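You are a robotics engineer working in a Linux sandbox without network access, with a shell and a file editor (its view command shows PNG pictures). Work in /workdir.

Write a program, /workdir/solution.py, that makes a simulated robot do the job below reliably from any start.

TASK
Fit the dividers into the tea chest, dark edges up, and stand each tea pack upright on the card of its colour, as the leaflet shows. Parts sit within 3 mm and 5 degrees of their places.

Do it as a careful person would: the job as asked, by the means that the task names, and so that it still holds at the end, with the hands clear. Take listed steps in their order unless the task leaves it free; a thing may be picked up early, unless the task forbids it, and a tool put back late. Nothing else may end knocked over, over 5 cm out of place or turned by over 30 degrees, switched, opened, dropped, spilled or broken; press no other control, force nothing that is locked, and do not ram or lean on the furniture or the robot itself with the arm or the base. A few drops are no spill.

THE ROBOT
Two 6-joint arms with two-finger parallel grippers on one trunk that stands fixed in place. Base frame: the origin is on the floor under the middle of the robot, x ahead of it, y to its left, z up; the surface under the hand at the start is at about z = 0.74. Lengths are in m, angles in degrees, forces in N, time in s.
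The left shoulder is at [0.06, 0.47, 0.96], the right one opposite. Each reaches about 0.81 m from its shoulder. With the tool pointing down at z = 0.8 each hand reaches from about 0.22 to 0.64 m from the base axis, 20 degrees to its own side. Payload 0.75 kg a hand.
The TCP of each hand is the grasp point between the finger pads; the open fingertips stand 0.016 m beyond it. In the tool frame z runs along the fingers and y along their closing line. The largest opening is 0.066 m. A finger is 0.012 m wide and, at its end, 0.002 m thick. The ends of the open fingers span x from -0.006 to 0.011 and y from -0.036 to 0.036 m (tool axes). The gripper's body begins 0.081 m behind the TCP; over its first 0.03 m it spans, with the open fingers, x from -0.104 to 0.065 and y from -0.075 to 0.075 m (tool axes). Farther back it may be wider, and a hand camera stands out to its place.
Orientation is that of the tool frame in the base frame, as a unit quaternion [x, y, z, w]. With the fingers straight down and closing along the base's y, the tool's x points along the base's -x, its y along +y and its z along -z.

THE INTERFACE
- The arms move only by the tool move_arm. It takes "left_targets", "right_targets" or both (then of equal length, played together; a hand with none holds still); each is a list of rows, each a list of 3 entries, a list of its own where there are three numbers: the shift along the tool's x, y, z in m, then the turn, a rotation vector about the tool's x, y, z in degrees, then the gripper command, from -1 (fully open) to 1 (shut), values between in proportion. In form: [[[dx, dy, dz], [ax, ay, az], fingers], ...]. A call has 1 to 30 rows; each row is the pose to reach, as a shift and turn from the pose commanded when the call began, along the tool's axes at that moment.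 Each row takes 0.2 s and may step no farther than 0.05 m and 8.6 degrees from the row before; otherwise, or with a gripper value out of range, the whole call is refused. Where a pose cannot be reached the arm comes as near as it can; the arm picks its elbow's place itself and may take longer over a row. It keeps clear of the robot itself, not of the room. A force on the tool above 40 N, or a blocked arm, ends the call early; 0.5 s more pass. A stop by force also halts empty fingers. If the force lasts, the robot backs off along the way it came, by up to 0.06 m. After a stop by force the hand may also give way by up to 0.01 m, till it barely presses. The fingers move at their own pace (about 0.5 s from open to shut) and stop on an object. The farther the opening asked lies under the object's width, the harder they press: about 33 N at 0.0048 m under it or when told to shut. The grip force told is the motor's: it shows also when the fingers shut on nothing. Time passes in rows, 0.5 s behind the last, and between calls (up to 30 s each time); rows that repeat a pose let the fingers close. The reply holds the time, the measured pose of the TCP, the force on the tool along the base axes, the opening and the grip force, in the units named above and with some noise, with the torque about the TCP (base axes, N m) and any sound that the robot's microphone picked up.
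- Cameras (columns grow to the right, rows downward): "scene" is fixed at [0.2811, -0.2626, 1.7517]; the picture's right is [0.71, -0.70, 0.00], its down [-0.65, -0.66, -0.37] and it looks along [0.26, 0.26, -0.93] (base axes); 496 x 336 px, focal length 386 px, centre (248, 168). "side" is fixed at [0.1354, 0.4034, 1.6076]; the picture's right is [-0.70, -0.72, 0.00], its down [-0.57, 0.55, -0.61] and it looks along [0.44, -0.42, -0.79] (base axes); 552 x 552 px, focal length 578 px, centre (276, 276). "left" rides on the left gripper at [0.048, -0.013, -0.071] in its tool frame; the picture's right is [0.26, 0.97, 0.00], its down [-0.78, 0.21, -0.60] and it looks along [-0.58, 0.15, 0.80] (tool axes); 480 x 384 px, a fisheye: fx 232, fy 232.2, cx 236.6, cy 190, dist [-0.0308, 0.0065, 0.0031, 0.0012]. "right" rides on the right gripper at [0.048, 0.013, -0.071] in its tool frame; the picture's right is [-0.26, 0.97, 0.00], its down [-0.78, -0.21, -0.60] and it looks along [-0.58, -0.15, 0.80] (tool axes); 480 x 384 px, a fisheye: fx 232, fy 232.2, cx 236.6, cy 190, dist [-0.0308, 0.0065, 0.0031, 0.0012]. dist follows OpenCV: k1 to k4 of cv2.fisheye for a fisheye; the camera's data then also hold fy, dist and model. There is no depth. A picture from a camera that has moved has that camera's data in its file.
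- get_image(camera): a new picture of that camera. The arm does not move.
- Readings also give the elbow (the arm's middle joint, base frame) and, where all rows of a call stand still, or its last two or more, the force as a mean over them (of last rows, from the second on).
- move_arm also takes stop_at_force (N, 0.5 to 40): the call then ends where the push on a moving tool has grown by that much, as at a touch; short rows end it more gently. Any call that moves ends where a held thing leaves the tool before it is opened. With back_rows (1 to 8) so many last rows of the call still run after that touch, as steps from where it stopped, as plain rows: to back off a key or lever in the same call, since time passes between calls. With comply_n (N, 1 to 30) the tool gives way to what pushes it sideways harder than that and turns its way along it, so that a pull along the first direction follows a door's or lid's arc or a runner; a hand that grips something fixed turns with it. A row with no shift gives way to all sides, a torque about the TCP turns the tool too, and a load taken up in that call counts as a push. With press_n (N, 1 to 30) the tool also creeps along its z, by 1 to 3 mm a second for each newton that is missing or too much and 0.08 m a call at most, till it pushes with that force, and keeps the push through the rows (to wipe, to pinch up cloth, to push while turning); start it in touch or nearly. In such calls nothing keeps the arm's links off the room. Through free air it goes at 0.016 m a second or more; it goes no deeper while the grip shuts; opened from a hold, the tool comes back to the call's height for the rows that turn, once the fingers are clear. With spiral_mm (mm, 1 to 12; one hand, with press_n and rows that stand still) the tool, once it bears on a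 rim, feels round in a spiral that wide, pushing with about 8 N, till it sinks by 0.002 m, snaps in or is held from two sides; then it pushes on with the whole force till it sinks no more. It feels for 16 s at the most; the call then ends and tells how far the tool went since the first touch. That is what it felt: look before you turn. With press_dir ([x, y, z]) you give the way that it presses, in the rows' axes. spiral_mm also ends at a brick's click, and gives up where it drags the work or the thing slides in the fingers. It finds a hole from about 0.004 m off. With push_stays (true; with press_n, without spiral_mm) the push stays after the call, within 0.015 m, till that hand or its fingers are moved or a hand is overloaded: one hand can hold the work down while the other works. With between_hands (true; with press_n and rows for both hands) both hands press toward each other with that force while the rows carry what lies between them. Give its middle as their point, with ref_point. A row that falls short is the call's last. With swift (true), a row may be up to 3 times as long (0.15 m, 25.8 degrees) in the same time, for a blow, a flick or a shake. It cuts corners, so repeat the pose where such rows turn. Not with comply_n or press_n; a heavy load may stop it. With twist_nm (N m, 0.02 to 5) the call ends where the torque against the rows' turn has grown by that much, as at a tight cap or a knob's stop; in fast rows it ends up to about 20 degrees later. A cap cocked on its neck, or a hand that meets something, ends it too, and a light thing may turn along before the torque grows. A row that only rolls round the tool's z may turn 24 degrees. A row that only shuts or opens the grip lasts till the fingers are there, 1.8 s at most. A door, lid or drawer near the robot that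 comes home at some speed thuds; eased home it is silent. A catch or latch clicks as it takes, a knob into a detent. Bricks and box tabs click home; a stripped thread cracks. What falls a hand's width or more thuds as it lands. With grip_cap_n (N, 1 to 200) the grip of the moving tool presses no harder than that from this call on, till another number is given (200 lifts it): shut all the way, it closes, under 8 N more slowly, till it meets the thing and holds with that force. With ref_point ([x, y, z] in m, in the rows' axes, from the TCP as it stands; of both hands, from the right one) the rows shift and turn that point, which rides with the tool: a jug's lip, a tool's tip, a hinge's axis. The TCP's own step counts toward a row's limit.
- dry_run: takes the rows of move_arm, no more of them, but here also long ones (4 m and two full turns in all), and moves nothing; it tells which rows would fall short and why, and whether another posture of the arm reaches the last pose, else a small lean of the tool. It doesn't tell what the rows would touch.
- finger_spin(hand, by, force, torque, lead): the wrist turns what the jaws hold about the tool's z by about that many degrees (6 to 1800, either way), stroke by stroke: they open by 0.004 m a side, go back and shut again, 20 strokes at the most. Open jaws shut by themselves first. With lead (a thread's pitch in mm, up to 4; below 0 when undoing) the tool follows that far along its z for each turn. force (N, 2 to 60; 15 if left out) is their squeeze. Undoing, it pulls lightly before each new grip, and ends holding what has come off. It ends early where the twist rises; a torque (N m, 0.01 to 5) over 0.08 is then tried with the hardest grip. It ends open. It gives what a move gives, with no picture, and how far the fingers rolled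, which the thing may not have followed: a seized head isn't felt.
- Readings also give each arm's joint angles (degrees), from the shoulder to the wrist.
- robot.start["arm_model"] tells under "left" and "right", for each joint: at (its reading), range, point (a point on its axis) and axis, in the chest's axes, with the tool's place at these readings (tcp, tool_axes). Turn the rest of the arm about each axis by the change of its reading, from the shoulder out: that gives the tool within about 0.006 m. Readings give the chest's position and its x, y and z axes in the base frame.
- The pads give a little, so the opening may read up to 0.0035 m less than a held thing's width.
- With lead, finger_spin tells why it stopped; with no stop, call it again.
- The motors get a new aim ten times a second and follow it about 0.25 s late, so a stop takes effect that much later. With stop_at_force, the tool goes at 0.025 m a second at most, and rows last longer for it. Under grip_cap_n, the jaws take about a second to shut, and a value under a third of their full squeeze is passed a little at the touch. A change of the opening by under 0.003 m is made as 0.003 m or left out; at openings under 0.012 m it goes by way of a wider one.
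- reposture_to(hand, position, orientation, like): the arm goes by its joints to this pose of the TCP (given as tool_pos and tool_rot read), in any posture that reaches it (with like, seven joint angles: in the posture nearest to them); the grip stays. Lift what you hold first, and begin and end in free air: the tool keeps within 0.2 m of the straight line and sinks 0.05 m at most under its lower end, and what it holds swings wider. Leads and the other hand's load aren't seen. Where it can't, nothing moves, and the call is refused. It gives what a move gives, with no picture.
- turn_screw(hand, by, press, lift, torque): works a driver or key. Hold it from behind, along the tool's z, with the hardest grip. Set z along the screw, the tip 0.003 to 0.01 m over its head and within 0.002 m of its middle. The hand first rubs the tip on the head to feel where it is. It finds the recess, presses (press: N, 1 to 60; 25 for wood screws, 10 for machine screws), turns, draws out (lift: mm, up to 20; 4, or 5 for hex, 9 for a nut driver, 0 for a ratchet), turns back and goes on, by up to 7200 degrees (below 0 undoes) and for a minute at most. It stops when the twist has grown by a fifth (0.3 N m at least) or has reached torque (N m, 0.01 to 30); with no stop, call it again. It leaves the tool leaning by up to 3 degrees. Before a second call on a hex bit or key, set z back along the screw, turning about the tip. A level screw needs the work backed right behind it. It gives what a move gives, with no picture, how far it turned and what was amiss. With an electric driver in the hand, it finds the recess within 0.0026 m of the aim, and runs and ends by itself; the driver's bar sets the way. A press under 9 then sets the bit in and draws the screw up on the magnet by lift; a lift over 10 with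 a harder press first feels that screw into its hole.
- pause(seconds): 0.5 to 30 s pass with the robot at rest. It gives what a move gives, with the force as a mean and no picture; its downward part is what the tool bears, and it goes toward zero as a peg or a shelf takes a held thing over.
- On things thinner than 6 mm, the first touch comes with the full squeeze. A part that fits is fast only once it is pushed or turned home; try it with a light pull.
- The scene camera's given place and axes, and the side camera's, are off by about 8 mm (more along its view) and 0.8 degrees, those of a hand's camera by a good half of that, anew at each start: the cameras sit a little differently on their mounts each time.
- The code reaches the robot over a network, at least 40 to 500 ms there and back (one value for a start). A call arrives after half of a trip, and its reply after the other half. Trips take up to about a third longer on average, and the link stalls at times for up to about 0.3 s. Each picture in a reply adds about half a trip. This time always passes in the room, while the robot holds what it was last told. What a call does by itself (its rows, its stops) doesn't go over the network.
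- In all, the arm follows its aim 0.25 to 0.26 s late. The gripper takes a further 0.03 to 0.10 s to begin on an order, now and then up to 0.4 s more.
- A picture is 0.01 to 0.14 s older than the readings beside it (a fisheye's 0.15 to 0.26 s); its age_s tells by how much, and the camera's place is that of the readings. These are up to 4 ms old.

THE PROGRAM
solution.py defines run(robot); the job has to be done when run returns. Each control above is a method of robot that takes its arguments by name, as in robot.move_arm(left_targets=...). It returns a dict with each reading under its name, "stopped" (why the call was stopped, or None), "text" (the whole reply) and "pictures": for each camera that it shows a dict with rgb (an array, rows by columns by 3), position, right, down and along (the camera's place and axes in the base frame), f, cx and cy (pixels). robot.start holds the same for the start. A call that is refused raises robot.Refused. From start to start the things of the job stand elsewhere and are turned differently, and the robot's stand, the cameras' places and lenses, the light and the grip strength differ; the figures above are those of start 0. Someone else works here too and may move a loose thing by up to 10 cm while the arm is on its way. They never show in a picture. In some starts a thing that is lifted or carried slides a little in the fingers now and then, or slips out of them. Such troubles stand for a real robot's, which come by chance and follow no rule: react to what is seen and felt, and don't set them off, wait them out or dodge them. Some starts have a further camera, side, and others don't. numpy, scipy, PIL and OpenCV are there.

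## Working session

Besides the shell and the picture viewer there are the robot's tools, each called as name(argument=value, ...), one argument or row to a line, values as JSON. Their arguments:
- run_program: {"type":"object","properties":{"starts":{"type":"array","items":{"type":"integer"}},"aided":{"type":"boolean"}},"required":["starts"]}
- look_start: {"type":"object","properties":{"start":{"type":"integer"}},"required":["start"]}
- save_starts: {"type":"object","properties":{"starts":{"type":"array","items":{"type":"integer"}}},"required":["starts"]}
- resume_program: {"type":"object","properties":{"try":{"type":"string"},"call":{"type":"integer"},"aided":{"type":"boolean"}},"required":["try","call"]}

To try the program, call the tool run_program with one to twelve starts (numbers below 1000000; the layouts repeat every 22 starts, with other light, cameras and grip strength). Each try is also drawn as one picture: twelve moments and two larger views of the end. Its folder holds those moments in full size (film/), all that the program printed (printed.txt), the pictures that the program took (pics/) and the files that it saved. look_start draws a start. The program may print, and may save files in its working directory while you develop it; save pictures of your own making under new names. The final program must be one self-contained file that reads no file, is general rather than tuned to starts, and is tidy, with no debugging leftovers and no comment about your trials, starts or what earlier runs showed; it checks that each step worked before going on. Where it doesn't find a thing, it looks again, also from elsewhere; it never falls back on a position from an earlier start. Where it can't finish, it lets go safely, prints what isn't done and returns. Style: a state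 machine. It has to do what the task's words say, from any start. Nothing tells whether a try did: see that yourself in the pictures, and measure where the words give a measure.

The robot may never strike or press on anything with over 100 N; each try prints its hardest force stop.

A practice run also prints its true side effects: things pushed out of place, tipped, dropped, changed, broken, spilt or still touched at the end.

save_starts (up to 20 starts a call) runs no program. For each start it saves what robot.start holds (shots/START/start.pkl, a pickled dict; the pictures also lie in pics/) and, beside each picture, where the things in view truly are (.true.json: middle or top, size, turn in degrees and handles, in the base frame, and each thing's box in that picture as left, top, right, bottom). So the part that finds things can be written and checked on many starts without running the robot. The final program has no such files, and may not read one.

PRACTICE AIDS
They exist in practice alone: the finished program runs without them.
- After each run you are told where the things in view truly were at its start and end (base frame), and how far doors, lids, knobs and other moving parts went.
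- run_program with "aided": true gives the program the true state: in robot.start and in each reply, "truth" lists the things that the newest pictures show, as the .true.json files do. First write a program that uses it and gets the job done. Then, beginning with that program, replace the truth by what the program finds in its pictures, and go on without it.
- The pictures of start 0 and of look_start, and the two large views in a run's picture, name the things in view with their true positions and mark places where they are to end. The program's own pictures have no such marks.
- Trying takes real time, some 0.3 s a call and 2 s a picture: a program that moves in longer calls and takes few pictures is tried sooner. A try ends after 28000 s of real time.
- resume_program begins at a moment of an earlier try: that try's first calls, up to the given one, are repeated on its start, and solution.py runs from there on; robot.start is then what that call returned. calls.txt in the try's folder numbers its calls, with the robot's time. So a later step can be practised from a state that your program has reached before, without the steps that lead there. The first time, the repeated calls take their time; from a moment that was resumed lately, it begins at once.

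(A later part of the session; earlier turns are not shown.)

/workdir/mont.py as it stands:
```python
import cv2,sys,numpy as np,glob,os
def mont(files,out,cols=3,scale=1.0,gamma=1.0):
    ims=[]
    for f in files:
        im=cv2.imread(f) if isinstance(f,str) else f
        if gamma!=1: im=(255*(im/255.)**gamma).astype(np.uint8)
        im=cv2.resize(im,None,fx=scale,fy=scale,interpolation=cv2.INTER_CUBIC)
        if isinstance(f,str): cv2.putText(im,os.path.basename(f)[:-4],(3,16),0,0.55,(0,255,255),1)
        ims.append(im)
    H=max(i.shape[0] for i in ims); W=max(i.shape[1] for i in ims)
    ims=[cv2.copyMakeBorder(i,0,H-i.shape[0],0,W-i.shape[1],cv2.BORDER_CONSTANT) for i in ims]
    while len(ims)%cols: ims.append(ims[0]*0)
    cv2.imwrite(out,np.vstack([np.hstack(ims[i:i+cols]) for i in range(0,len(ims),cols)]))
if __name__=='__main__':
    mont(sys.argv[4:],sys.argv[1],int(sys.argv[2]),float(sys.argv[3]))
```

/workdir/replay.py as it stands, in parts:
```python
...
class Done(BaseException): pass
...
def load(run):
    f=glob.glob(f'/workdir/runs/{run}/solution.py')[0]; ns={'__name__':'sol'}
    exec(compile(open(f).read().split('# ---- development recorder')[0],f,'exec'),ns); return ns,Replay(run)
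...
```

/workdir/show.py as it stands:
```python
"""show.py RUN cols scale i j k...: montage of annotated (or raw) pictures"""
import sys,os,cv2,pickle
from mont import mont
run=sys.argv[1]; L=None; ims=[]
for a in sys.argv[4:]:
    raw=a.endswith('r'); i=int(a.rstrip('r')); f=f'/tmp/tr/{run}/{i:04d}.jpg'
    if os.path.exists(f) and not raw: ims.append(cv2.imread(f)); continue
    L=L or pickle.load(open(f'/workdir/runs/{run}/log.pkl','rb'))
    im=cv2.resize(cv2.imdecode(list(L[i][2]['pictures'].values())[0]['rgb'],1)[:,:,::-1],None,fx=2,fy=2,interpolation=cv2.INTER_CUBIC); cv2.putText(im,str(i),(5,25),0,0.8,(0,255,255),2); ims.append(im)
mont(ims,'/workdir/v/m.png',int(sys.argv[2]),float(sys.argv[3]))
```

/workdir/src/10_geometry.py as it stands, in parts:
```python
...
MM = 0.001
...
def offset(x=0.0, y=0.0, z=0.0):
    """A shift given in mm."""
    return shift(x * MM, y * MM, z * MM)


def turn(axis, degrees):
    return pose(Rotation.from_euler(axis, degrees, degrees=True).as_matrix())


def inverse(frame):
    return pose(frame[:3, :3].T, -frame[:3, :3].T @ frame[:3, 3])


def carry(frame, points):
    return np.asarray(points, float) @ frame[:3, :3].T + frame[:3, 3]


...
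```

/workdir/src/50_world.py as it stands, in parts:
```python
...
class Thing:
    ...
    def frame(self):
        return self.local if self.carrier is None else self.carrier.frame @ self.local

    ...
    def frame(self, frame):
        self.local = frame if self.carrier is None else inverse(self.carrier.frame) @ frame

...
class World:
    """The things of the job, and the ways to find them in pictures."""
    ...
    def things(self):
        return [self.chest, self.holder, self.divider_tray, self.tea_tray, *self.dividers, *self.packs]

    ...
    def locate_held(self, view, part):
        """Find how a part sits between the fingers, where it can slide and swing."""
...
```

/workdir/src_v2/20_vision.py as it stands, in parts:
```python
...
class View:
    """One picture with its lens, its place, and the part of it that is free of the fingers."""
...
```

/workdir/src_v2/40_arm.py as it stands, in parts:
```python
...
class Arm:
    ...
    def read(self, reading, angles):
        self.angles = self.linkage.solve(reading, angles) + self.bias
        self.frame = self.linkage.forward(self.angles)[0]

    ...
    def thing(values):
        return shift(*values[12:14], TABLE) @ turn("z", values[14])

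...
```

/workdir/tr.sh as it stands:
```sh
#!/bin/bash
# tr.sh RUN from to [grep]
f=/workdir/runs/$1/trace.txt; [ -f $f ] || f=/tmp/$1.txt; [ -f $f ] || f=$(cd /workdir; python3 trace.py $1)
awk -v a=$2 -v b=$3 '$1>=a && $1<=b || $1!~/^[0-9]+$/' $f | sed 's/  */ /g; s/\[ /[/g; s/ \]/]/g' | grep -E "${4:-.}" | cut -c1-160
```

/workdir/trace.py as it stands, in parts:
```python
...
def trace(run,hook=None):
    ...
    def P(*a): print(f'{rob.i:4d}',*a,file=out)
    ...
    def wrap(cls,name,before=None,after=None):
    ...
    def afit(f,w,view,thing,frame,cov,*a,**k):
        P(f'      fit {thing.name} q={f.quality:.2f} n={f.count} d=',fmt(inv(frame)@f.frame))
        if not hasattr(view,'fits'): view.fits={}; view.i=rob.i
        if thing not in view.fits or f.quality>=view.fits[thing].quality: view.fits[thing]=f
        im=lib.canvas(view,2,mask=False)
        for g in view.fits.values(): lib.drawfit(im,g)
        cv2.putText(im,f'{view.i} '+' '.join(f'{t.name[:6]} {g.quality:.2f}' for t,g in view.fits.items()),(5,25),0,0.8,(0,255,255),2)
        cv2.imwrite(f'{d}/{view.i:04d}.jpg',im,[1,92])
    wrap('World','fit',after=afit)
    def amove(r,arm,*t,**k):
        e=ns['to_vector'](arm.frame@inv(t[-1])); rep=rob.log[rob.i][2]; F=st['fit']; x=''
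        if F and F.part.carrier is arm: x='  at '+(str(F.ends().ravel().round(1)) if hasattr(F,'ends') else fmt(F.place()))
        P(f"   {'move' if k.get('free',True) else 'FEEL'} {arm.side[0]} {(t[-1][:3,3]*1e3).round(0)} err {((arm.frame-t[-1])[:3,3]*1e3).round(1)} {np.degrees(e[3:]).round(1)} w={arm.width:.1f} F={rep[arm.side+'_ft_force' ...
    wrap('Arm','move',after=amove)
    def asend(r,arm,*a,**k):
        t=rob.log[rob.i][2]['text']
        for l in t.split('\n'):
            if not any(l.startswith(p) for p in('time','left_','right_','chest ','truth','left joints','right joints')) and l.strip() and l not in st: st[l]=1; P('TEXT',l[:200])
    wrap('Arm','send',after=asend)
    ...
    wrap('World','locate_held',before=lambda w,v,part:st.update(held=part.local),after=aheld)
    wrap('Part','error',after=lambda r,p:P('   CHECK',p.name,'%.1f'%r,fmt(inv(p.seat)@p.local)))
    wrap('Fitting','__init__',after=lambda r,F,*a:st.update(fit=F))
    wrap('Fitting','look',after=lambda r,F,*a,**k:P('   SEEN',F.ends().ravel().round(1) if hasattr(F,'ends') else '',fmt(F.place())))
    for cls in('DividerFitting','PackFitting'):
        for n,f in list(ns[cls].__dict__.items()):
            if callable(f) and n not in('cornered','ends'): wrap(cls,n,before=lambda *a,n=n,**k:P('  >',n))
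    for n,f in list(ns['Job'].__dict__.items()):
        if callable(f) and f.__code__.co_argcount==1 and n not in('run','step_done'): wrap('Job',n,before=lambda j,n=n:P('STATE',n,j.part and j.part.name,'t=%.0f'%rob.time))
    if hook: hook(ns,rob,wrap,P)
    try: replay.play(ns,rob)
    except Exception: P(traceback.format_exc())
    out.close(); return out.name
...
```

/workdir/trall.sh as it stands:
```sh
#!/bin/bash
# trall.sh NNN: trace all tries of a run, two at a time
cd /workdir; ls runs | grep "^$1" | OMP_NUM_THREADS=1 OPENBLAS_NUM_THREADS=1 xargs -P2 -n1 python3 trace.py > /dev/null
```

run_program(
  starts=[1,3,8,13],
  aided=true,
)

```text
start 1: the program ran to its end; ended at 414 s after 248 calls; force stops 0; side effects: none; picture: runs/023_start1/film.png
truly, at the start (base frame, m): long divider middle [0.628, 0.297, 0.773], turned -92.0 degrees; short divider middle [0.448, 0.303, 0.773], turned -92.0 degrees; short divider middle [0.508, 0.301, 0.773], turned -92.0 degrees; short divider middle [0.568, 0.299, 0.773], turned -92.0 degrees; black tea pack middle [0.536, -0.372, 0.785], turned -91.0 degrees; blue tea pack middle [0.439, -0.205, 0.785], turned -95.0 degrees; green tea pack middle [0.64, -0.294, 0.785], turned -95.0 degrees; yellow tea pack middle [0.434, -0.369, 0.785], turned -92.0 degrees; red tea pack middle [0.541, -0.208, 0.785], turned -94.0 degrees; orange tea pack middle [0.643, -0.212, 0.785], turned -93.0 degrees; purple tea pack middle [0.437, -0.287, 0.785], turned -90.0 degrees; white tea pack middle [0.539, -0.29, 0.785], turned -89.0 degrees; tea chest middle [0.503, 0.006, 0.77], turned -92.0 degrees; divider holder middle [0.538, 0.3, 0.753], turned -92.0 degrees; divider tray middle [0.558, 0.299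, 0.746], turned -92.0 degrees; tea tray middle [0.539, -0.29, 0.746], turned -92.0 degrees
truly, at the end (base frame, m): long divider middle [0.501, 0.005, 0.774], turned 98.0 degrees; short divider middle [0.495, 0.052, 0.774], turned 8.0 degrees; short divider middle [0.509, -0.042, 0.774], turned -172.0 degrees; short divider middle [0.502, 0.004, 0.774], turned 8.0 degrees; black tea pack middle [0.536, -0.372, 0.785], turned -91.0 degrees; blue tea pack middle [0.439, -0.205, 0.785], turned -95.0 degrees; green tea pack middle [0.64, -0.294, 0.785], turned -95.0 degrees; yellow tea pack middle [0.434, -0.369, 0.785], turned -92.0 degrees; red tea pack middle [0.541, -0.208, 0.785], turned -94.0 degrees; orange tea pack middle [0.643, -0.212, 0.785], turned -93.0 degrees; purple tea pack middle [0.437, -0.287, 0.785], turned -90.0 degrees; white tea pack middle [0.539, -0.29, 0.785], turned -89.0 degrees; cocoa drink box middle [0.177, -0.779, 0.757], turned 0.0 degrees; raisin box middle [0.302, -0.783, 0.75], turned -4.0 degrees; cheese pack middle [0.417, -0.787, 0.75], turned -1.0 degrees; breakfast tray middle [0.473, 0.777, 0.749], turned -92.0 degrees
fit_part: test drop long divider
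fit_part: test drop right divider
Not done: the black pack is not in its place.
Not done: the blue pack is not in its place.
Not done: the green pack is not in its place.
Not done: the yellow pack is not in its place.
Not done: the red pack is not in its place.
Not done: the orange pack is not in its place.
Not done: the purple pack is not in its place.
Not done: the white pack is not in its place.

start 3: the program ran to its end; ended at 432 s after 253 calls; force stops 0; side effects: none; picture: runs/023_start3/film.png
truly, at the start (base frame, m): long divider middle [0.55, 0.304, 0.773], turned -76.0 degrees; short divider middle [0.375, 0.26, 0.773], turned -76.0 degrees; short divider middle [0.433, 0.275, 0.773], turned -76.0 degrees; short divider middle [0.492, 0.289, 0.773], turned -76.0 degrees; black tea pack middle [0.645, -0.385, 0.785], turned -76.0 degrees; blue tea pack middle [0.51, -0.248, 0.785], turned -80.0 degrees; green tea pack middle [0.727, -0.282, 0.785], turned -80.0 degrees; yellow tea pack middle [0.546, -0.408, 0.785], turned -77.0 degrees; red tea pack middle [0.609, -0.225, 0.785], turned -79.0 degrees; orange tea pack middle [0.708, -0.202, 0.785], turned -78.0 degrees; purple tea pack middle [0.528, -0.328, 0.785], turned -75.0 degrees; white tea pack middle [0.627, -0.305, 0.785], turned -74.0 degrees; cocoa drink box middle [0.402, -0.869, 0.757], turned 15.0 degrees; raisin box middle [0.524, -0.841, 0.75], turned 11.0 degrees; divider holder middle [0.463, 0.282, 0.753], turned -76.0 degrees; divider tray middle [0.482, 0.287, 0.746], turned -76.0 degrees
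truly, at the end (base frame, m): long divider middle [0.519, -0.029, 0.774], turned -92.0 degrees; short divider middle [0.521, 0.018, 0.774], turned -2.0 degrees; short divider middle [0.517, -0.077, 0.774], turned -3.0 degrees; short divider middle [0.519, -0.029, 0.774], turned 177.0 degrees; black tea pack middle [0.645, -0.385, 0.785], turned -76.0 degrees; blue tea pack middle [0.51, -0.248, 0.785], turned -80.0 degrees; green tea pack middle [0.727, -0.282, 0.785], turned -80.0 degrees; yellow tea pack middle [0.546, -0.408, 0.785], turned -77.0 degrees; red tea pack middle [0.609, -0.225, 0.785], turned -79.0 degrees; orange tea pack middle [0.708, -0.202, 0.785], turned -78.0 degrees; purple tea pack middle [0.528, -0.328, 0.785], turned -75.0 degrees; white tea pack middle [0.627, -0.305, 0.785], turned -74.0 degrees; breakfast tray middle [0.293, 0.711, 0.749], turned -77.0 degrees; cocoa drink box middle [0.402, -0.869, 0.757], turned 15.0 degrees
fit_part: test drop long divider
fit_part: test drop middle divider
fit_part: the right divider is not to be seen in the hand
Not done: the black pack is not in its place.
Not done: the blue pack is not in its place.
Not done: the green pack is not in its place.
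Not done: the yellow pack is not in its place.
Not done: the red pack is not in its place.
Not done: the orange pack is not in its place.
Not done: the purple pack is not in its place.
Not done: the white pack is not in its place.

start 8: the program ran to its end; ended at 520 s after 300 calls; force stops 1, the hardest at 40 N; side effects: tc short0 is still touched; picture: runs/023_start8/film.png
truly, at the start (base frame, m): long divider middle [0.613, 0.272, 0.773], turned -93.0 degrees; short divider middle [0.433, 0.28, 0.773], turned -93.0 degrees; short divider middle [0.493, 0.278, 0.773], turned -93.0 degrees; short divider middle [0.553, 0.275, 0.773], turned -93.0 degrees; black tea pack middle [0.525, -0.371, 0.785], turned -91.0 degrees; blue tea pack middle [0.428, -0.204, 0.785], turned -95.0 degrees; green tea pack middle [0.63, -0.293, 0.785], turned -95.0 degrees; yellow tea pack middle [0.423, -0.368, 0.785], turned -92.0 degrees; red tea pack middle [0.53, -0.207, 0.785], turned -94.0 degrees; orange tea pack middle [0.632, -0.211, 0.785], turned -93.0 degrees; purple tea pack middle [0.426, -0.286, 0.785], turned -90.0 degrees; white tea pack middle [0.528, -0.289, 0.785], turned -89.0 degrees; tea chest middle [0.493, 0.007, 0.77], turned -92.0 degrees; tea tray middle [0.528, -0.289, 0.746], turned -92.0 degrees; divider holder middle [0.523, 0.276, 0.753], turned -93.0 degrees; divider tray middle [0.543, 0.275, 0.746], turned -93.0 degrees
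truly, at the end (base frame, m): long divider middle [0.337, -0.017, 0.774], turned -83.0 degrees; short divider middle [0.326, 0.028, 0.828], turned 6.0 degrees; short divider middle [0.342, -0.066, 0.774], turned 7.0 degrees; short divider middle [0.336, -0.017, 0.774], turned 6.0 degrees; black tea pack middle [0.525, -0.371, 0.785], turned -91.0 degrees; blue tea pack middle [0.428, -0.204, 0.785], turned -95.0 degrees; green tea pack middle [0.63, -0.293, 0.785], turned -95.0 degrees; yellow tea pack middle [0.423, -0.368, 0.785], turned -92.0 degrees; red tea pack middle [0.53, -0.207, 0.785], turned -94.0 degrees; orange tea pack middle [0.632, -0.211, 0.785], turned -93.0 degrees; purple tea pack middle [0.426, -0.286, 0.785], turned -90.0 degrees; white tea pack middle [0.528, -0.289, 0.785], turned -89.0 degrees; tea chest middle [0.336, -0.017, 0.77], turned -83.0 degrees; divider holder middle [0.528, 0.274, 0.753], turned -92.0 degrees; divider tray middle [0.55, 0.273, 0.746], turned -92.0 degrees; breakfast tray middle [0.465, 0.779, 0.749], turned -92.0 degrees
fit_part: test drop long divider
fit_part: test drop left divider
pick_fallen: the left arm stopped: stopped in row 3 (left hand): the force on the tool passed its limit at 40 N (the readings are from after the stop); the commanded pose is now the measured one
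fit_part: the left divider does not enter its first slot
fit_part: the left divider does not enter its first slot
fit_part: the left divider does not enter its first slot
give_up: the right arm does not reach [0.33 0.31 0.92]
Not done: the left divider is not in its place.
Not done: the black pack is not in its place.
Not done: the blue pack is not in its place.
Not done: the green pack is not in its place.
Not done: the yellow pack is not in its place.
Not done: the red pack is not in its place.
Not done: the orange pack is not in its place.
Not done: the purple pack is not in its place.
Not done: the white pack is not in its place.
Not done: the chest is not back where it stood.

start 13: the program ran to its end; ended at 458 s after 257 calls; force stops 0; side effects: none; picture: runs/023_start13/film.png
truly, at the start (base frame, m): long divider middle [0.639, 0.325, 0.773], turned -90.0 degrees; short divider middle [0.459, 0.326, 0.773], turned -90.0 degrees; short divider middle [0.519, 0.326, 0.773], turned -90.0 degrees; short divider middle [0.579, 0.326, 0.773], turned -90.0 degrees; black tea pack middle [0.574, -0.383, 0.785], turned -89.0 degrees; blue tea pack middle [0.472, -0.219, 0.785], turned -93.0 degrees; green tea pack middle [0.676, -0.301, 0.785], turned -93.0 degrees; yellow tea pack middle [0.472, -0.383, 0.785], turned -90.0 degrees; red tea pack middle [0.574, -0.219, 0.785], turned -92.0 degrees; orange tea pack middle [0.676, -0.219, 0.785], turned -91.0 degrees; purple tea pack middle [0.472, -0.301, 0.785], turned -88.0 degrees; white tea pack middle [0.574, -0.301, 0.785], turned -87.0 degrees; tea chest middle [0.529, -0.006, 0.77], turned -90.0 degrees; divider holder middle [0.549, 0.326, 0.753], turned -90.0 degrees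; divider tray middle [0.569, 0.326, 0.746], turned -90.0 degrees; tea tray middle [0.574, -0.301, 0.746], turned -90.0 degrees
truly, at the end (base frame, m): long divider middle [0.527, -0.009, 0.774], turned -86.0 degrees; short divider middle [0.524, 0.039, 0.774], turned 4.0 degrees; short divider middle [0.53, -0.057, 0.774], turned 4.0 degrees; short divider middle [0.528, -0.009, 0.774], turned 4.0 degrees; black tea pack middle [0.574, -0.383, 0.785], turned -89.0 degrees; blue tea pack middle [0.472, -0.219, 0.785], turned -93.0 degrees; green tea pack middle [0.676, -0.301, 0.785], turned -93.0 degrees; yellow tea pack middle [0.472, -0.383, 0.785], turned -90.0 degrees; red tea pack middle [0.574, -0.219, 0.785], turned -92.0 degrees; orange tea pack middle [0.676, -0.219, 0.785], turned -91.0 degrees; purple tea pack middle [0.472, -0.301, 0.785], turned -88.0 degrees; white tea pack middle [0.574, -0.301, 0.785], turned -87.0 degrees; cocoa drink box middle [0.228, -0.8, 0.757], turned 2.0 degrees; raisin box middle [0.353, -0.801, 0.75], turned -2.0 degrees; cheese pack middle [0.468, -0.801, 0.75], turned 1.0 degrees; breakfast tray middle [0.476, 0.764, 0.749], turned -90.0 degrees
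fit_part: test drop long divider
pick_part: the middle divider is not where it was
fit_part: test drop middle divider
Not done: the black pack is not in its place.
Not done: the blue pack is not in its place.
Not done: the green pack is not in its place.
Not done: the yellow pack is not in its place.
Not done: the red pack is not in its place.
Not done: the orange pack is not in its place.
Not done: the purple pack is not in its place.
Not done: the white pack is not in its place.
```

```bash
cd /workdir && sed -i "s/n not in('run','step_done')/n not in('run','step_done','holding')/" trace.py && ./trall.sh 023; for s in 1 3 8 13; do echo == $s; grep -E "STATE (pick_fallen|change|seek|back)|PRINT [a-z]" runs/023_start$s/trace.txt | cut -c1-70 | tr '\n' ';' | sed 's/ divider//g; s/STATE //g;s/  */ /g'; echo; done
```

```text
== 1
 77 PRINT fit_part: test drop long; 77 back_off long t=119; 80 seek_part long t=122; 147 PRINT fit_part: test drop right; 147 back_off right t=240; 150 seek_part right t=243; 181 pick_fallen right t=298; 189 change_hands right t=310;
== 3
 66 PRINT fit_part: test drop long; 66 back_off long t=108; 69 seek_part long t=111; 75 pick_fallen long t=120; 83 change_hands long t=137; 123 PRINT fit_part: test drop middle; 123 back_off middle t=207; 126 seek_part middle t=210; 158 PRINT fit_part: the right is not to be seen in the hand; 158 back_off right t=264; 205 pick_fallen middle t=340; 214 change_hands middle t=354;
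== 8
 63 PRINT fit_part: test drop long; 63 back_off long t=109; 66 seek_part long t=113; 72 pick_fallen long t=122; 82 change_hands long t=145; 185 PRINT fit_part: test drop left; 185 back_off left t=325; 188 seek_part left t=329; 194 pick_fallen left t=339; 204 PRINT pick_fallen: the left arm stopped: stopped in row 3 (left h; 204 back_off left t=356; 207 seek_part left t=361; 213 pick_fallen left t=372; 228 change_hands left t=400; 259 PRINT fit_part: the left does not enter its first slot; 259 back_off left t=458; 278 PRINT fit_part: the left does not enter its first slot; 278 back_off left t=487; 300 PRINT fit_part: the left does not enter its first slot; 300 PRINT give_up: the right arm does not reach [0.33 0.31 0.92];
== 13
 78 PRINT fit_part: test drop long; 78 back_off long t=134; 81 seek_part long t=138; 87 pick_fallen long t=148; 95 change_hands long t=168; 127 PRINT pick_part: the middle is not where it was; 127 back_off middle t=231; 130 seek_part middle t=236; 149 PRINT fit_part: test drop middle; 149 back_off middle t=267; 152 seek_part middle t=270;
```

```bash
cd /workdir && ./tr.sh 023_start8 194 262 | grep -v "^208\|^21[0-3] fit" | cut -c1-135 | sed 's/ divider//' | head -90; ls /tmp/tr/023_start8 | awk '$1>"0190" && $1<"0262"' | tr -d '\n' | sed 's/.jpg/ /g'
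```

```text
 194 fit left q=0.51 n=192 d= [1.4 -7.7 7.1] [7.53 -0.95 -1.63]
 194 fit left q=0.17 n=192 d= [-10.1 -7.5 -12.8] [1.4 1.14 -0.81]
 194 fit left q=0.14 n=180 d= [0.3 -1.4 1.3] [-0.45 0.42 0.44]
 194 fit left q=0.49 n=192 d= [-0. 2.4 -1.1] [0.1 -0.21 -0.31]
 194 fit left q=0.18 n=192 d= [-0. 0.8 0.] [0.01 -0.05 -0.08]
 194 fit left q=0.14 n=178 d= [-0. -0.1 -0.] [0. 0.01 -0.04]
 194 fit left q=0.21 n=189 d= [0. -18.3 1.4] [2.37 -0.01 -0.12]
 194 fit left q=0.26 n=192 d= [-16. 0.3 2.] [-0.07 1.83 0.34]
 194 fit left q=0.21 n=192 d= [-1.7 3. -4.4] [-0.36 2.03 0.28]
 194 fit left q=0.21 n=165 d= [0. -2.8 0.3] [1.14 -0.06 -0.63]
 194 fit left q=0.14 n=166 d= [0.1 -0.5 -0.1] [-0. -0.15 0.32]
 194 fit left q=0.08 n=162 d= [-0. 0.1 0.] [0. -0.01 0.01]
 194 fit left q=0.45 n=45 d= [-0.7 -0.5 -2.8] [-10.84 0.26 0.22]
 194 fit left q=0.28 n=61 d= [2.8 3.9 4.8] [-2.17 -1.4 -0.74]
 194 fit left q=0.36 n=19 d= [-16.5 -4.9 -12.] [1.58 20.09 -12.26]
 194 fit left q=0.24 n=32 d= [-0. 1.4 -0.9] [-0.53 0.44 0.65]
 194 fit left q=0.35 n=66 d= [0.2 0.3 -0.1] [-0.12 0.21 0.23]
 194 fit left q=0.36 n=19 d= [-0.2 -0.1 -0.1] [0. -0.05 -0.04]
 194 fit left q=0.36 n=192 d= [-3.3 1.1 1.3] [24.37 0.72 3.62]
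 194 fit left q=0.20 n=192 d= [3.4 -1.2 -7.9] [0.41 6.29 -0.68]
 194 fit left q=0.44 n=85 d= [-6.3 9.2 8.3] [-0.2 0.34 1.13]
 194 fit left q=0.21 n=192 d= [0. -2.6 0.7] [1.19 -0.11 -0.56]
 194 fit left q=0.19 n=192 d= [0.1 -1.4 1.2] [0.03 -0.49 -0.54]
 194 fit left q=0.42 n=85 d= [0. 0.1 -0.] [0.04 0.01 -0.06]
 194 fit left q=0.34 n=192 d= [0.8 3.8 1.7] [24.19 -0.32 4.03]
 194 fit left q=0.20 n=192 d= [2.4 -2.1 -21.9] [1.96 5.75 -0.24]
 194 fit left q=0.45 n=83 d= [-3.6 6.3 5.] [-1.62 -0.7 1.18]
 194 fit left q=0.12 n=192 d= [-0.2 -1.3 0.3] [0.85 -0.01 -0.15]
 194 fit left q=0.19 n=192 d= [0.1 -1.1 0.9] [0.04 -0.2 -0.23]
 194 fit left q=0.43 n=83 d= [-0. 0.1 -0.] [-0.01 -0.06 -0.08]
 194 fit left q=0.41 n=192 d= [7.5 3.6 2.6] [25.91 -2.06 3.22]
 194 fit left q=0.06 n=245 d= [-1.9 -0.6 -7.8] [1.11 -1.39 -0.11]
 194 fit left q=0.20 n=156 d= [0.3 -1.4 -0.4] [2.03 0.78 0.33]
 194 fit left q=0.40 n=192 d= [-0. 1.1 -0.6] [-0.87 -0.03 0.05]
 194 fit left q=0.06 n=247 d= [0.1 0.6 -0.9] [-0.19 -0.38 -0.32]
 194 fit left q=0.21 n=157 d= [-0. -0.1 0.1] [0.07 0.11 0.13]
 194 fit left q=0.82 n=77 d= [2.9 -7.9 1.5] [-1.86 -2.29 -0.52]
 194 fit left q=0.71 n=260 d= [-0.5 -0.6 -0.2] [-1.81 0.24 0.22]
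 194 fit left q=0.55 n=135 d= [0.5 1.9 -0.7] [2.9 -0.1 1.51]
 194 fit left q=0.82 n=77 d= [-0.1 -0.2 0.6] [0.06 0.05 -0.2]
 194 fit left q=0.71 n=260 d= [-0.4 -0.4 0.5] [-0.21 -0.08 -0.52]
 194 fit left q=0.54 n=135 d= [-0. 0.1 -0.] [0.09 0.03 0.15]
 194 fit left q=0.65 n=75 d= [8.9 -1.8 2.4] [1.38 -2.32 -0.53]
 194 fit left q=0.71 n=260 d= [-0. -23.7 5.7] [-6.22 0.15 0.86]
 194 fit left q=0.55 n=135 d= [0.3 1.3 -0.9] [3.18 0.01 1.15]
 194 fit left q=0.82 n=77 d= [-0.1 -0.2 0.7] [0.06 0.06 -0.21]
 194 fit left q=0.71 n=260 d= [-0.3 -0.5 0.6] [-0.19 -0.13 -0.54]
 194 fit left q=0.54 n=135 d= [-0. 0.1 -0.1] [0.1 0.07 0.14]
 194 fit left q=0.44 n=68 d= [-0.3 -0.2 -0.1] [-0.42 -2.1 0.31]
 194 fit left q=0.15 n=260 d= [-1.4 7.7 -1.7] [-1.6 -0.5 -1.88]
 194 fit left q=0.43 n=91 d= [3.7 -2.2 -0.6] [3.37 0.09 0.26]
 194 fit left q=0.35 n=67 d= [-0.8 -0. 1.] [0.07 -0.03 -0.16]
 194 fit left q=0.15 n=260 d= [-0. 0.1 -0.5] [-0.05 0.03 0.04]
 194 fit left q=0.43 n=91 d= [0.1 -0.2 0.1] [0.05 -0.03 0.06]
 194 fit left q=0.57 n=185 d= [0.9 5.6 1.3] [-4.5 2.21 -0.28]
 194 fit left q=0.57 n=184 d= [0.3 3.2 -1.9] [3.02 -0.6 2.44]
 194 fit left q=0.56 n=168 d= [-0. 1. 0.1] [2.05 0.48 -1.3]
 194 fit left q=0.57 n=185 d= [0.2 0.1 2.] [-0.17 0.2 -0.07]
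 194 fit left q=0.56 n=184 d= [-0.2 -0.2 -0.1] [-0.07 -0.3 0.41]
 194 fit left q=0.57 n=167 d= [0. 0.1 -0.] [0.03 0. -0.11]
 194 fit left q=0.49 n=184 d= [0.7 0.6 -0.1] [-4.22 2.36 0.69]
 194 fit left q=0.57 n=184 d= [6.8 24.8 -4.9] [1.92 -0.53 0.59]
 194 fit left q=0.55 n=168 d= [-0.1 0.7 0.1] [-0.35 0.43 -0.45]
 194 fit left q=0.56 n=185 d= [0.3 -0. 2.] [-0.11 0.11 -0.07]
 194 fit left q=0.57 n=184 d= [0.1 -0.4 -0.1] [0.15 -0.36 0.24]
 194 fit left q=0.56 n=168 d= [0. 0.1 -0.] [-0.05 0.04 -0.06]
 194 fit left q=0.43 n=182 d= [-0.1 0.4 1.2] [-7.48 2.43 1.51]
 194 fit left q=0.31 n=128 d= [-0.9 -1.8 2.4] [11.3 -0.27 1.25]
 194 fit left q=0.51 n=152 d= [1. -1.1 -1.8] [-0.99 0.56 -1.06]
 194 fit left q=0.37 n=183 d= [-0.3 0.5 1.3] [-0.24 -0.3 0.15]
 194 fit left q=0.28 n=128 d= [0. -0.4 1.4] [0.05 -0.3 -0.1]
 194 fit left q=0.49 n=153 d= [0.1 0.2 -0.2] [-0.06 0.07 -0.02]
 194 fit left q=0.35 n=42 d= [0.1 1.6 -0.7] [-2.83 0.06 0.55]
 194 fit left q=0.42 n=84 d= [0.2 3.8 -1.2] [0.76 0.05 0.63]
 194 fit left q=0.14 n=30 d= [0.1 0. -0.] [-0.06 0.01 -0.]
 194 fit left q=0.82 n=77 d= [-0.1 -0.2 0.6] [0.06 0.05 -0.2]
 194 fit left q=0.71 n=260 d= [-0.4 -0.4 0.5] [-0.21 -0.08 -0.52]
 194 fit left q=0.54 n=135 d= [-0. 0.1 -0.] [0.09 0.03 0.15]
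 194 fit left q=0.82 n=77 d= [-0.1 -0.2 0.6] [0.06 0.05 -0.2]
 194 fit left q=0.71 n=260 d= [-0.4 -0.4 0.5] [-0.21 -0.08 -0.52]
 194 fit left q=0.54 n=135 d= [-0. 0.1 -0.] [0.09 0.03 0.15]
 194 STATE fit_short_dividers left t=339
 194 STATE pick_fallen left t=339
 195 move l [341. 207. 837.] err [-0.5 -0.1 -1.4] [-0. 0.2 -0.1] w=54.7 F=[-0.2, -0.4, 0.8]
 196 fit left q=0.64 n=119 d= [-0.4 -2.4 0.8] [-0.16 -0.1 -0.14]
 197 move l [341. 208. 799.] err [0.9 0.1 -1.4] [-0.1 -0.1 0.2] w=54.7 F=[0.6, -0.1, 0.7]
 198 fit left q=0.59 n=99 d= [-0.4 0.9 0.2] [-0.08 0.02 0.]
 199 move l [340. 208. 755.] err [4.4 -2.7 11.3] [-0.6 -0.8 0.1] w=53.8 F=[-6.4, 5.0, 24.3]
 200 move l [340. 208. 755.] err [5.4 -3.6 11.4] [-0.9 -1.1 0.1] w=53.8 F=[-4.8, 6.9, 29.1]
 201 move l [340. 208. 755.] err [5.6 -3.7 11.3] [-0.8 -1.2 0.1] w=53.8 F=[-5.6, 7.6, 31.0]
0194 0196 0198 0203 0213 0215 0220 0226 0232 0236 0243 0249 0255 0259 
```

```bash
cd /workdir && python3 - <<'E'
s=open('trace.py').read()
s=s.replace("        P(f'      fit {thing.name}","        if not st.get('quiet'): P(f'      fit {thing.name}")
s=s.replace("    wrap('World','fit',after=afit)","    wrap('World','fit',after=afit)\n    wrap('World','seek',before=lambda *a:st.update(quiet=1),after=lambda r,w,views,part,*a:P('   SOUGHT',[round(float(v.fits[part].quality),2) for v in views],part.carrier and 'seated',(part.frame[:3,3]*1e3).round(),'up',part.frame[:3,2].round(2)))\n    wrap('Arm','look',before=lambda *a:st.update(quiet=0))")
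open('trace.py','w').write(s)
E
./tr.sh 023_start8 214 259 | grep -v "fit chest" | cut -c1-125 | sed 's/ divider//; s/\] \[[^]]*\] w=/] w=/' | head -60; python3 show.py 023_start8 4 0.4 190 196 203 215 226 232 236 243 2>&1 | tail -1; ls /tmp/tr/023_start8 | awk '$1>"0185" && $1<"0262"' | tr -d '\n' | sed 's/.jpg/ /g'
```

```text
 214 move l [340. 215. 835.] err [-1.5 1.6 -6.4] w=54.9 F=[-0.6, 0.2, 1.2]
 215 fit left q=0.65 n=184 d= [-0.3 -0.6 1.9] [-0.95 -0.21 -1.46]
 216 move l [339. 215. 798.] err [0.8 -1.1 -3.9] w=54.9 F=[-1.5, 2.2, 0.9]
 217 move l [339. 215. 798.] err [2.2 -1.3 2.1] w=54.9 F=[2.0, -1.4, -0.9]
 218 move l [339. 215. 798.] err [-1.5 0.6 -3.4] w=54.9 F=[1.3, 0.3, 0.8]
 219 move l [339. 215. 798.] err [1.6 -2.3 3.4] w=54.9 F=[-0.1, -0.2, -2.0]
 220 fit left q=0.67 n=184 d= [-0.9 -0.6 0.2] [-1.85 0. 0.07]
 221 move l [339. 216. 798.] err [-0.8 -0.5 -1.9] w=54.9 F=[-1.0, 0.9, 1.5]
 222 move l [339. 216. 753.] err [0.6 0.6 4.] w=55.7 F=[-6.8, 6.1, 17.4]
 223 move l [339. 216. 753.] err [0.5 0.4 3.9] w=55.3 F=[-4.0, 5.8, 21.4]
 224 move l [339. 216. 753.] err [0.8 0.4 3.9] w=55.7 F=[-7.0, 8.4, 30.3]
 225 move l [339. 216. 753.] err [0.7 0.4 3.9] w=55.5 F=[-6.1, 9.0, 26.6]
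 226 fit left q=0.89 n=127 d= [-0. 0.5 0.] [-2.24 0.06 0.4]
 227 grip (0.0, 200) w=45.0
 228 move l [336. 215. 870.] err [0. 0.8 -3.5] w=45.0 F=[0.1, 0.6, -2.3]
 228 STATE change_hands left t=400
 230 move l [358. 41. 1020.] err [-1.2 -0.8 -13.9] w=45.0 F=[0.9, -2.6, -0.7]
 231 move r [365. -83. 1017.] err [-3.1 -0.6 2.7] w=30.0 F=[-2.1, -1.7, -0.7]
 232 fit left q=0.82 n=192 d= [4.3 -1.6 2.3] [-1.62 -2.63 0.72]
 233 move r [348. -63. 995.] err [-1.5 -0.6 -0.2] w=30.0 F=[0.6, -0.2, 0.8]
 234 move r [348. -63. 995.] err [-1.2 0. -0.4] w=30.0 F=[0.1, 0.5, 0.4]
 235 move r [348. -63. 995.] err [-0.5 -0.6 -0.8] w=30.0 F=[0.0, -1.2, 1.4]
 236 fit left q=0.80 n=192 d= [-0.1 -0.1 0.1] [-0.08 -0.43 -0.07]
 237 move r [332. -42. 972.] err [-0.6 0.4 0.6] w=30.0 F=[0.6, -0.9, 1.7]
 238 grip (0.0, 200) w=6.8
 239 grip (66.0,) w=65.9
 240 move l [307. 48. 1055.] err [-2.8 -1. -6.5] w=65.9 F=[0.7, -0.5, -1.4]
 241 STATE fit_part left t=428
 241 > run
 242 move r [305. 29. 864.] err [-4.2 -4.4 -5.8] w=6.8 F=[-0.5, -3.7, -0.2] at [4.8 -4.8 61.1 1.9 -3.6 90.7]
 243 fit left q=0.57 n=74 d= [-0.1 -0.5 0.2] [-0.18 -0.21 -0.25]
 243 fit left q=0.58 n=78 d= [-4.7 -0.7 6.4] [-0.67 2.88 -0.89]
 243 SEEN [4.5 -3. 61.3 1.5 -1.8 91.8] [3. -2.4 76.6] [-1. -11.35 0.33]
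 244 move r [306. 27. 863.] err [-1.5 1.7 -0.7] w=6.8 F=[-0.1, 2.6, -1.1] at [8.5 2.1 65.7 5.3 1.7 96.9]
 245 move r [306. 27. 863.] err [-1.3 1.2 -0.4] w=6.8 F=[1.0, 2.2, -0.6] at [8.7 1.7 65.9 5.5 1.3 97.4]
 245 > enter_near_slot
 246 move r [306. 27. 833.] err [-1.1 0.2 -1.1] w=6.8 F=[-0.1, 0.4, 0.9] at [8.8 0.2 35.3 5.6 0.4 66.8]
 247 move r [306. 27. 833.] err [-0.6 0.4 -1.] w=6.8 F=[0.7, 1.3, 0.0] at [9.3 0.4 35.3 6.1 0.6 66.9]
 248 FEEL r [295. 26. 833.] err [3.9 -1. 0.4] w=6.8 F=[3.1, 4.3, 0.2] at [2.7 -0.9 36.8 -0.6 -1.8 68.4]
 249 fit left q=0.50 n=72 d= [-0.1 -0.3 0.] [-0.19 0.1 -0.06]
 249 fit left q=0.55 n=71 d= [-3.5 -0.4 6.] [-0.69 2.58 -0.56]
 249 SEEN [3.4 -0.9 36.5 0.1 -1.9 68.4] [1.8 -1.4 52.5] [0.05 -11.89 -0.38]
 250 move r [305. 27. 834.] err [-0.9 0. 0.1] w=6.8 F=[-0.3, -2.2, -0.9] at [9. 0.7 36.3 5.7 -0.6 68.3]
 251 move r [305. 27. 834.] err [0. 1.2 0.1] w=6.8 F=[-0.4, 0.0, -0.4] at [10.1 1.6 36.3 6.8 1.2 68.2]
 252 move r [305. 27. 834.] err [-0.1 1.4 0.1] w=6.8 F=[1.0, 2.0, -0.9] at [10. 1.7 36.3 6.7 1.7 68.2]
 253 move r [305. 27. 834.] err [-0.1 1.3 0.1] w=6.8 F=[0.8, 1.5, 0.2] at [10. 1.6 36.3 6.7 1.6 68.2]
 254 FEEL r [294. 26. 834.] err [4.3 -1.7 -0.4] w=6.8 F=[2.1, 4.3, -0.6] at [3. -1.7 35.9 -0.2 -2.7 67.6]
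 255 fit left q=0.50 n=72 d= [0. -0.3 -0.] [-0.21 -0.02 -0.11]
 255 fit left q=0.50 n=69 d= [-5.7 -0.3 7.1] [-0.77 2.12 -0.52]
 255 SEEN [3.6 -0.8 35.8 0.3 -2.7 67.7] [1.9 -1.7 51.8] [-0.09 -11.86 -0.72]
 256 move r [304. 26. 834.] err [-0.6 -0.8 -1.6] w=6.8 F=[-1.4, -2.2, -0.5] at [9.2 -0.5 34.7 6. -1.1 66.4]
 257 move r [304. 26. 834.] err [-0.6 0.3 -0.2] w=6.8 F=[-1.9, -1.4, 0.4] at [9.3 0.2 36. 6. 0.9 67.7]
 258 FEEL r [293. 25. 834.] err [3.9 -0.8 0.5] w=6.8 F=[1.7, 4.0, -0.4] at [2.7 -0.8 36.8 -0.5 -1.5 68.6]
 259 fit left q=0.47 n=71 d= [-0.1 -0.3 -0.] [-0.11 0.04 -0.07]
 259 fit left q=0.56 n=72 d= [-3.1 -0.4 5.8] [-0.53 2.29 -0.51]
 259 SEEN [3.4 -0.1 36.9 0. -1.4 68.9] [1.7 -0.7 52.9] [0.24 -11.92 -0.45]
 259 PRINT fit_part: the left does not enter its first slot
 259 STATE back_off left t=458
0194 0196 0198 0203 0213 0215 0220 0226 0232 0236 0243 0249 0255 0259 
```

View /workdir/v/m.png

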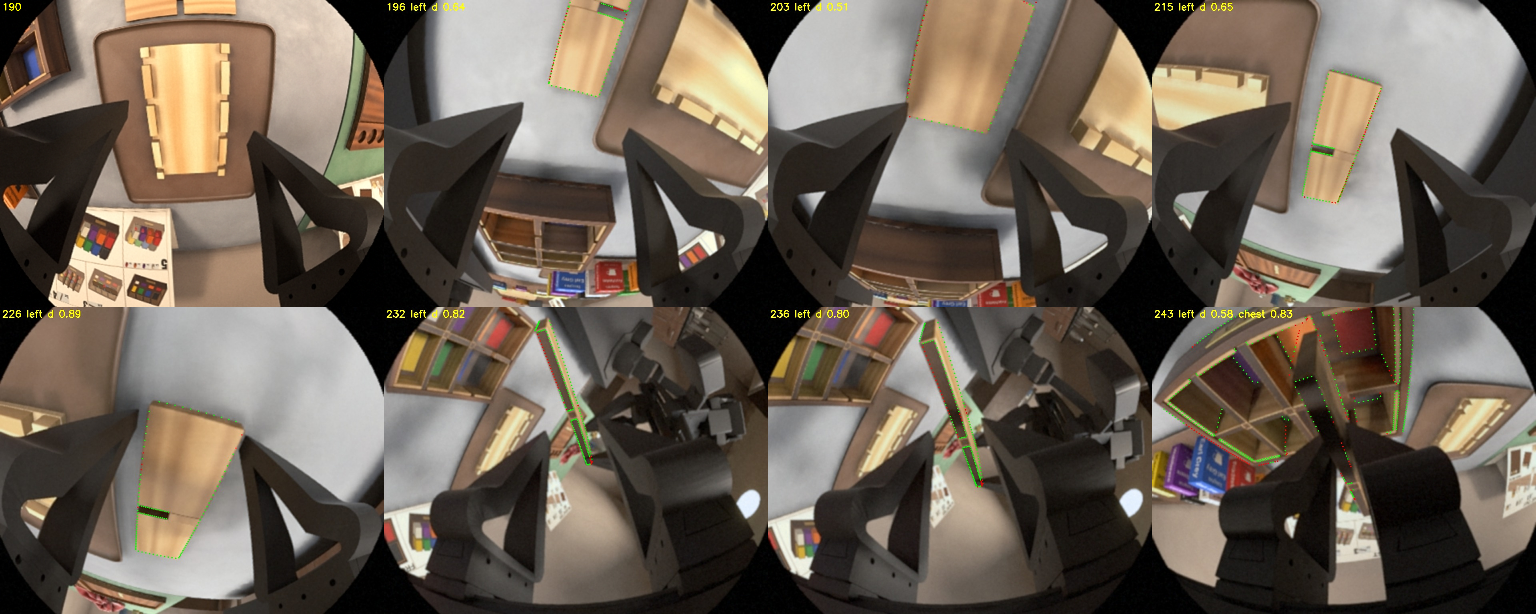

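```bash
cd /workdir && python3 show.py 023_start8 3 0.55 232r 243r 249r 2>&1 | tail -1; python3 - <<'E'
import pickle
L=pickle.load(open('/workdir/runs/023_start8/log.pkl','rb'))
for i in (196,226,232,243,249):
    print(i,[(t['centre'],t['yaw'],t['tilt'],t['foot_top_z']) for t in L[i][2]['truth'] if t['name']=='short divider' and abs(t['centre'][2]-.774)>.003],[(t['centre'],t['yaw']) for t in L[i][2]['truth'] if t['name']=='tea chest'])
E
```

```text
196 [([0.344, 0.281, 0.744], -92.0, 90, [0.74, 0.748])] [([0.339, -0.016, 0.77], -85.0)]
226 [([0.344, 0.281, 0.744], -92.0, 90, [0.74, 0.748])] [([0.339, -0.016, 0.77], -85.0)]
232 [([0.34, -0.01, 0.973], 60.0, 49, [0.925, 1.021])] [([0.339, -0.016, 0.77], -85.0)]
243 [([0.332, 0.03, 0.85], 5.0, 10, [0.814, 0.886])] [([0.339, -0.016, 0.77], -85.0)]
249 [([0.33, 0.03, 0.826], 5.0, 11, [0.789, 0.863])] [([0.339, -0.016, 0.77], -85.0)]
```

View /workdir/v/m.png

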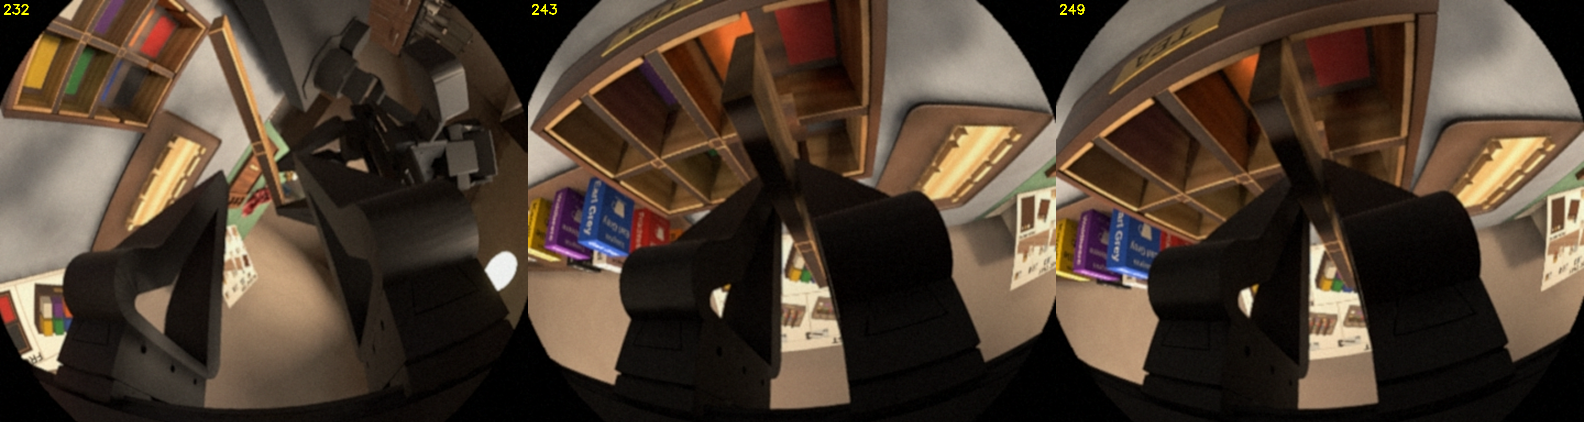

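```bash
cd /workdir && mkdir -p /tmp/held && cat > held.py <<'E'
"""collect in-hand views of dividers: held.py RUN"""
import sys,pickle,replay,lib
from lib import np
run=sys.argv[1]; ns,rob=replay.load(run); ns['print']=lambda *a:None; out=[]
f=ns['Fitting'].look
def look(F):
    if 'divider' not in F.part.name: return f(F)
    prior=F.part.local; keep={}; g=F.arm.look
    F.arm.look=lambda: keep.setdefault('v',g())
    try: f(F)
    finally:
        del F.arm.look
        if keep:
            v=keep['v']; w=F.world
            out.append(dict(run=run,i=rob.i,view={**v.__dict__,'rgb':v.rgb.astype(np.float16)},frames=[t.frame for t in w.things()[:8]],k=w.things().index(F.part),prior=prior,post=F.part.local,tool=F.arm.frame,truth=rob.log[rob.i][2]['truth']))
ns['Fitting'].look=look
def stop(j): raise replay.Done('')
ns['Job'].return_tray=stop
try: ns['run'](rob)
except replay.Done: pass
pickle.dump(out,open(f'/tmp/held/{run}.pkl','wb'))
E
ls runs | grep -E "^02[13]" | OMP_NUM_THREADS=1 OPENBLAS_NUM_THREADS=1 xargs -P2 -n1 python3 held.py
cat > t_held.py <<'E'
import os; os.environ['OMP_NUM_THREADS']=os.environ['OPENBLAS_NUM_THREADS']='1'
from lib import *
import glob,types
from multiprocessing import Pool
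def one(f):
    R=[]; rng=np.random.default_rng(1); seen=Counter()
    for d in pickle.load(open(f,'rb')):
        seen[d['k']]+=1
        if seen[d['k']]>2: continue
        w=World(); w.packs=[]
        for t,F in zip(w.things(),d['frames']): t.frame=F
        p=w.things()[d['k']]; p.carrier=types.SimpleNamespace(frame=d['tool']); v=View.__new__(View); v.__dict__=d['view']; v.rgb=v.rgb.astype(np.float32)
        p.local=d['post']; c=(p.frame@p.middle)[:3,3]; C=[t for t in d['truth'] if t['name']=='tea chest']; T=[t for t in d['truth'] if np.linalg.norm(c-t['centre'])<.025 and t['name'].endswith(' divider')]
        if not C or not T: continue
        true=np.subtract(T[0]['centre'],C[0]['centre'])+w.chest.frame[:3,3]+(0,0,.0296); row=[]
        for P in (np.eye(4),offset(rng.choice([-5,5])),offset(rng.normal()*2,0,-rng.uniform(3,9))@turn('y',rng.normal()*3)):
            p.local=d['prior']@P
            try: w.locate_held(v,p); row.append(carry(inverse(p.frame@p.middle),true)[[0,2]]/MM)
            except Setback: row.append([np.nan]*2)
        R.append((d['run'],d['i'],np.array(row)))
    return R
R=sum(Pool(2).map(one,sorted(glob.glob('/tmp/held/*.pkl'))),[]); E=np.array([r[2] for r in R]); print(len(R))
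for k,n in enumerate(('as run','x off 5','slid')): print(n,'median',np.nanmedian(E[:,k],0),'rms',np.sqrt(np.nanmean(E[:,k]**2,0)),'>2.5:',(abs(E[:,k])>2.5).sum(0),'lost',np.isnan(E[:,k,0]).sum())
print([(r[0][:3]+r[0][9:],r[1],r[2][0].round().tolist()) for r in R if not abs(r[2][0]).max()<2.5][:12])
E
python3 t_held.py
```

```text
120
as run median [-0.   -0.81] rms [0.78 1.22] >2.5: [1 6] lost 0
x off 5 median [ 3.36 -1.55] rms [4.07 2.29] >2.5: [75 28] lost 1
slid median [ 0.44 -0.78] rms [3.23 2.59] >2.5: [26 40] lost 2
[('02122', 151, [-1.0, -4.0]), ('02126', 63, [0.0, -3.0]), ('02126', 67, [0.0, -3.0]), ('02131', 74, [-1.0, -3.0]), ('0231', 97, [-1.0, -3.0]), ('0233', 96, [3.0, -2.0]), ('0233', 191, [-2.0, -3.0])]
```

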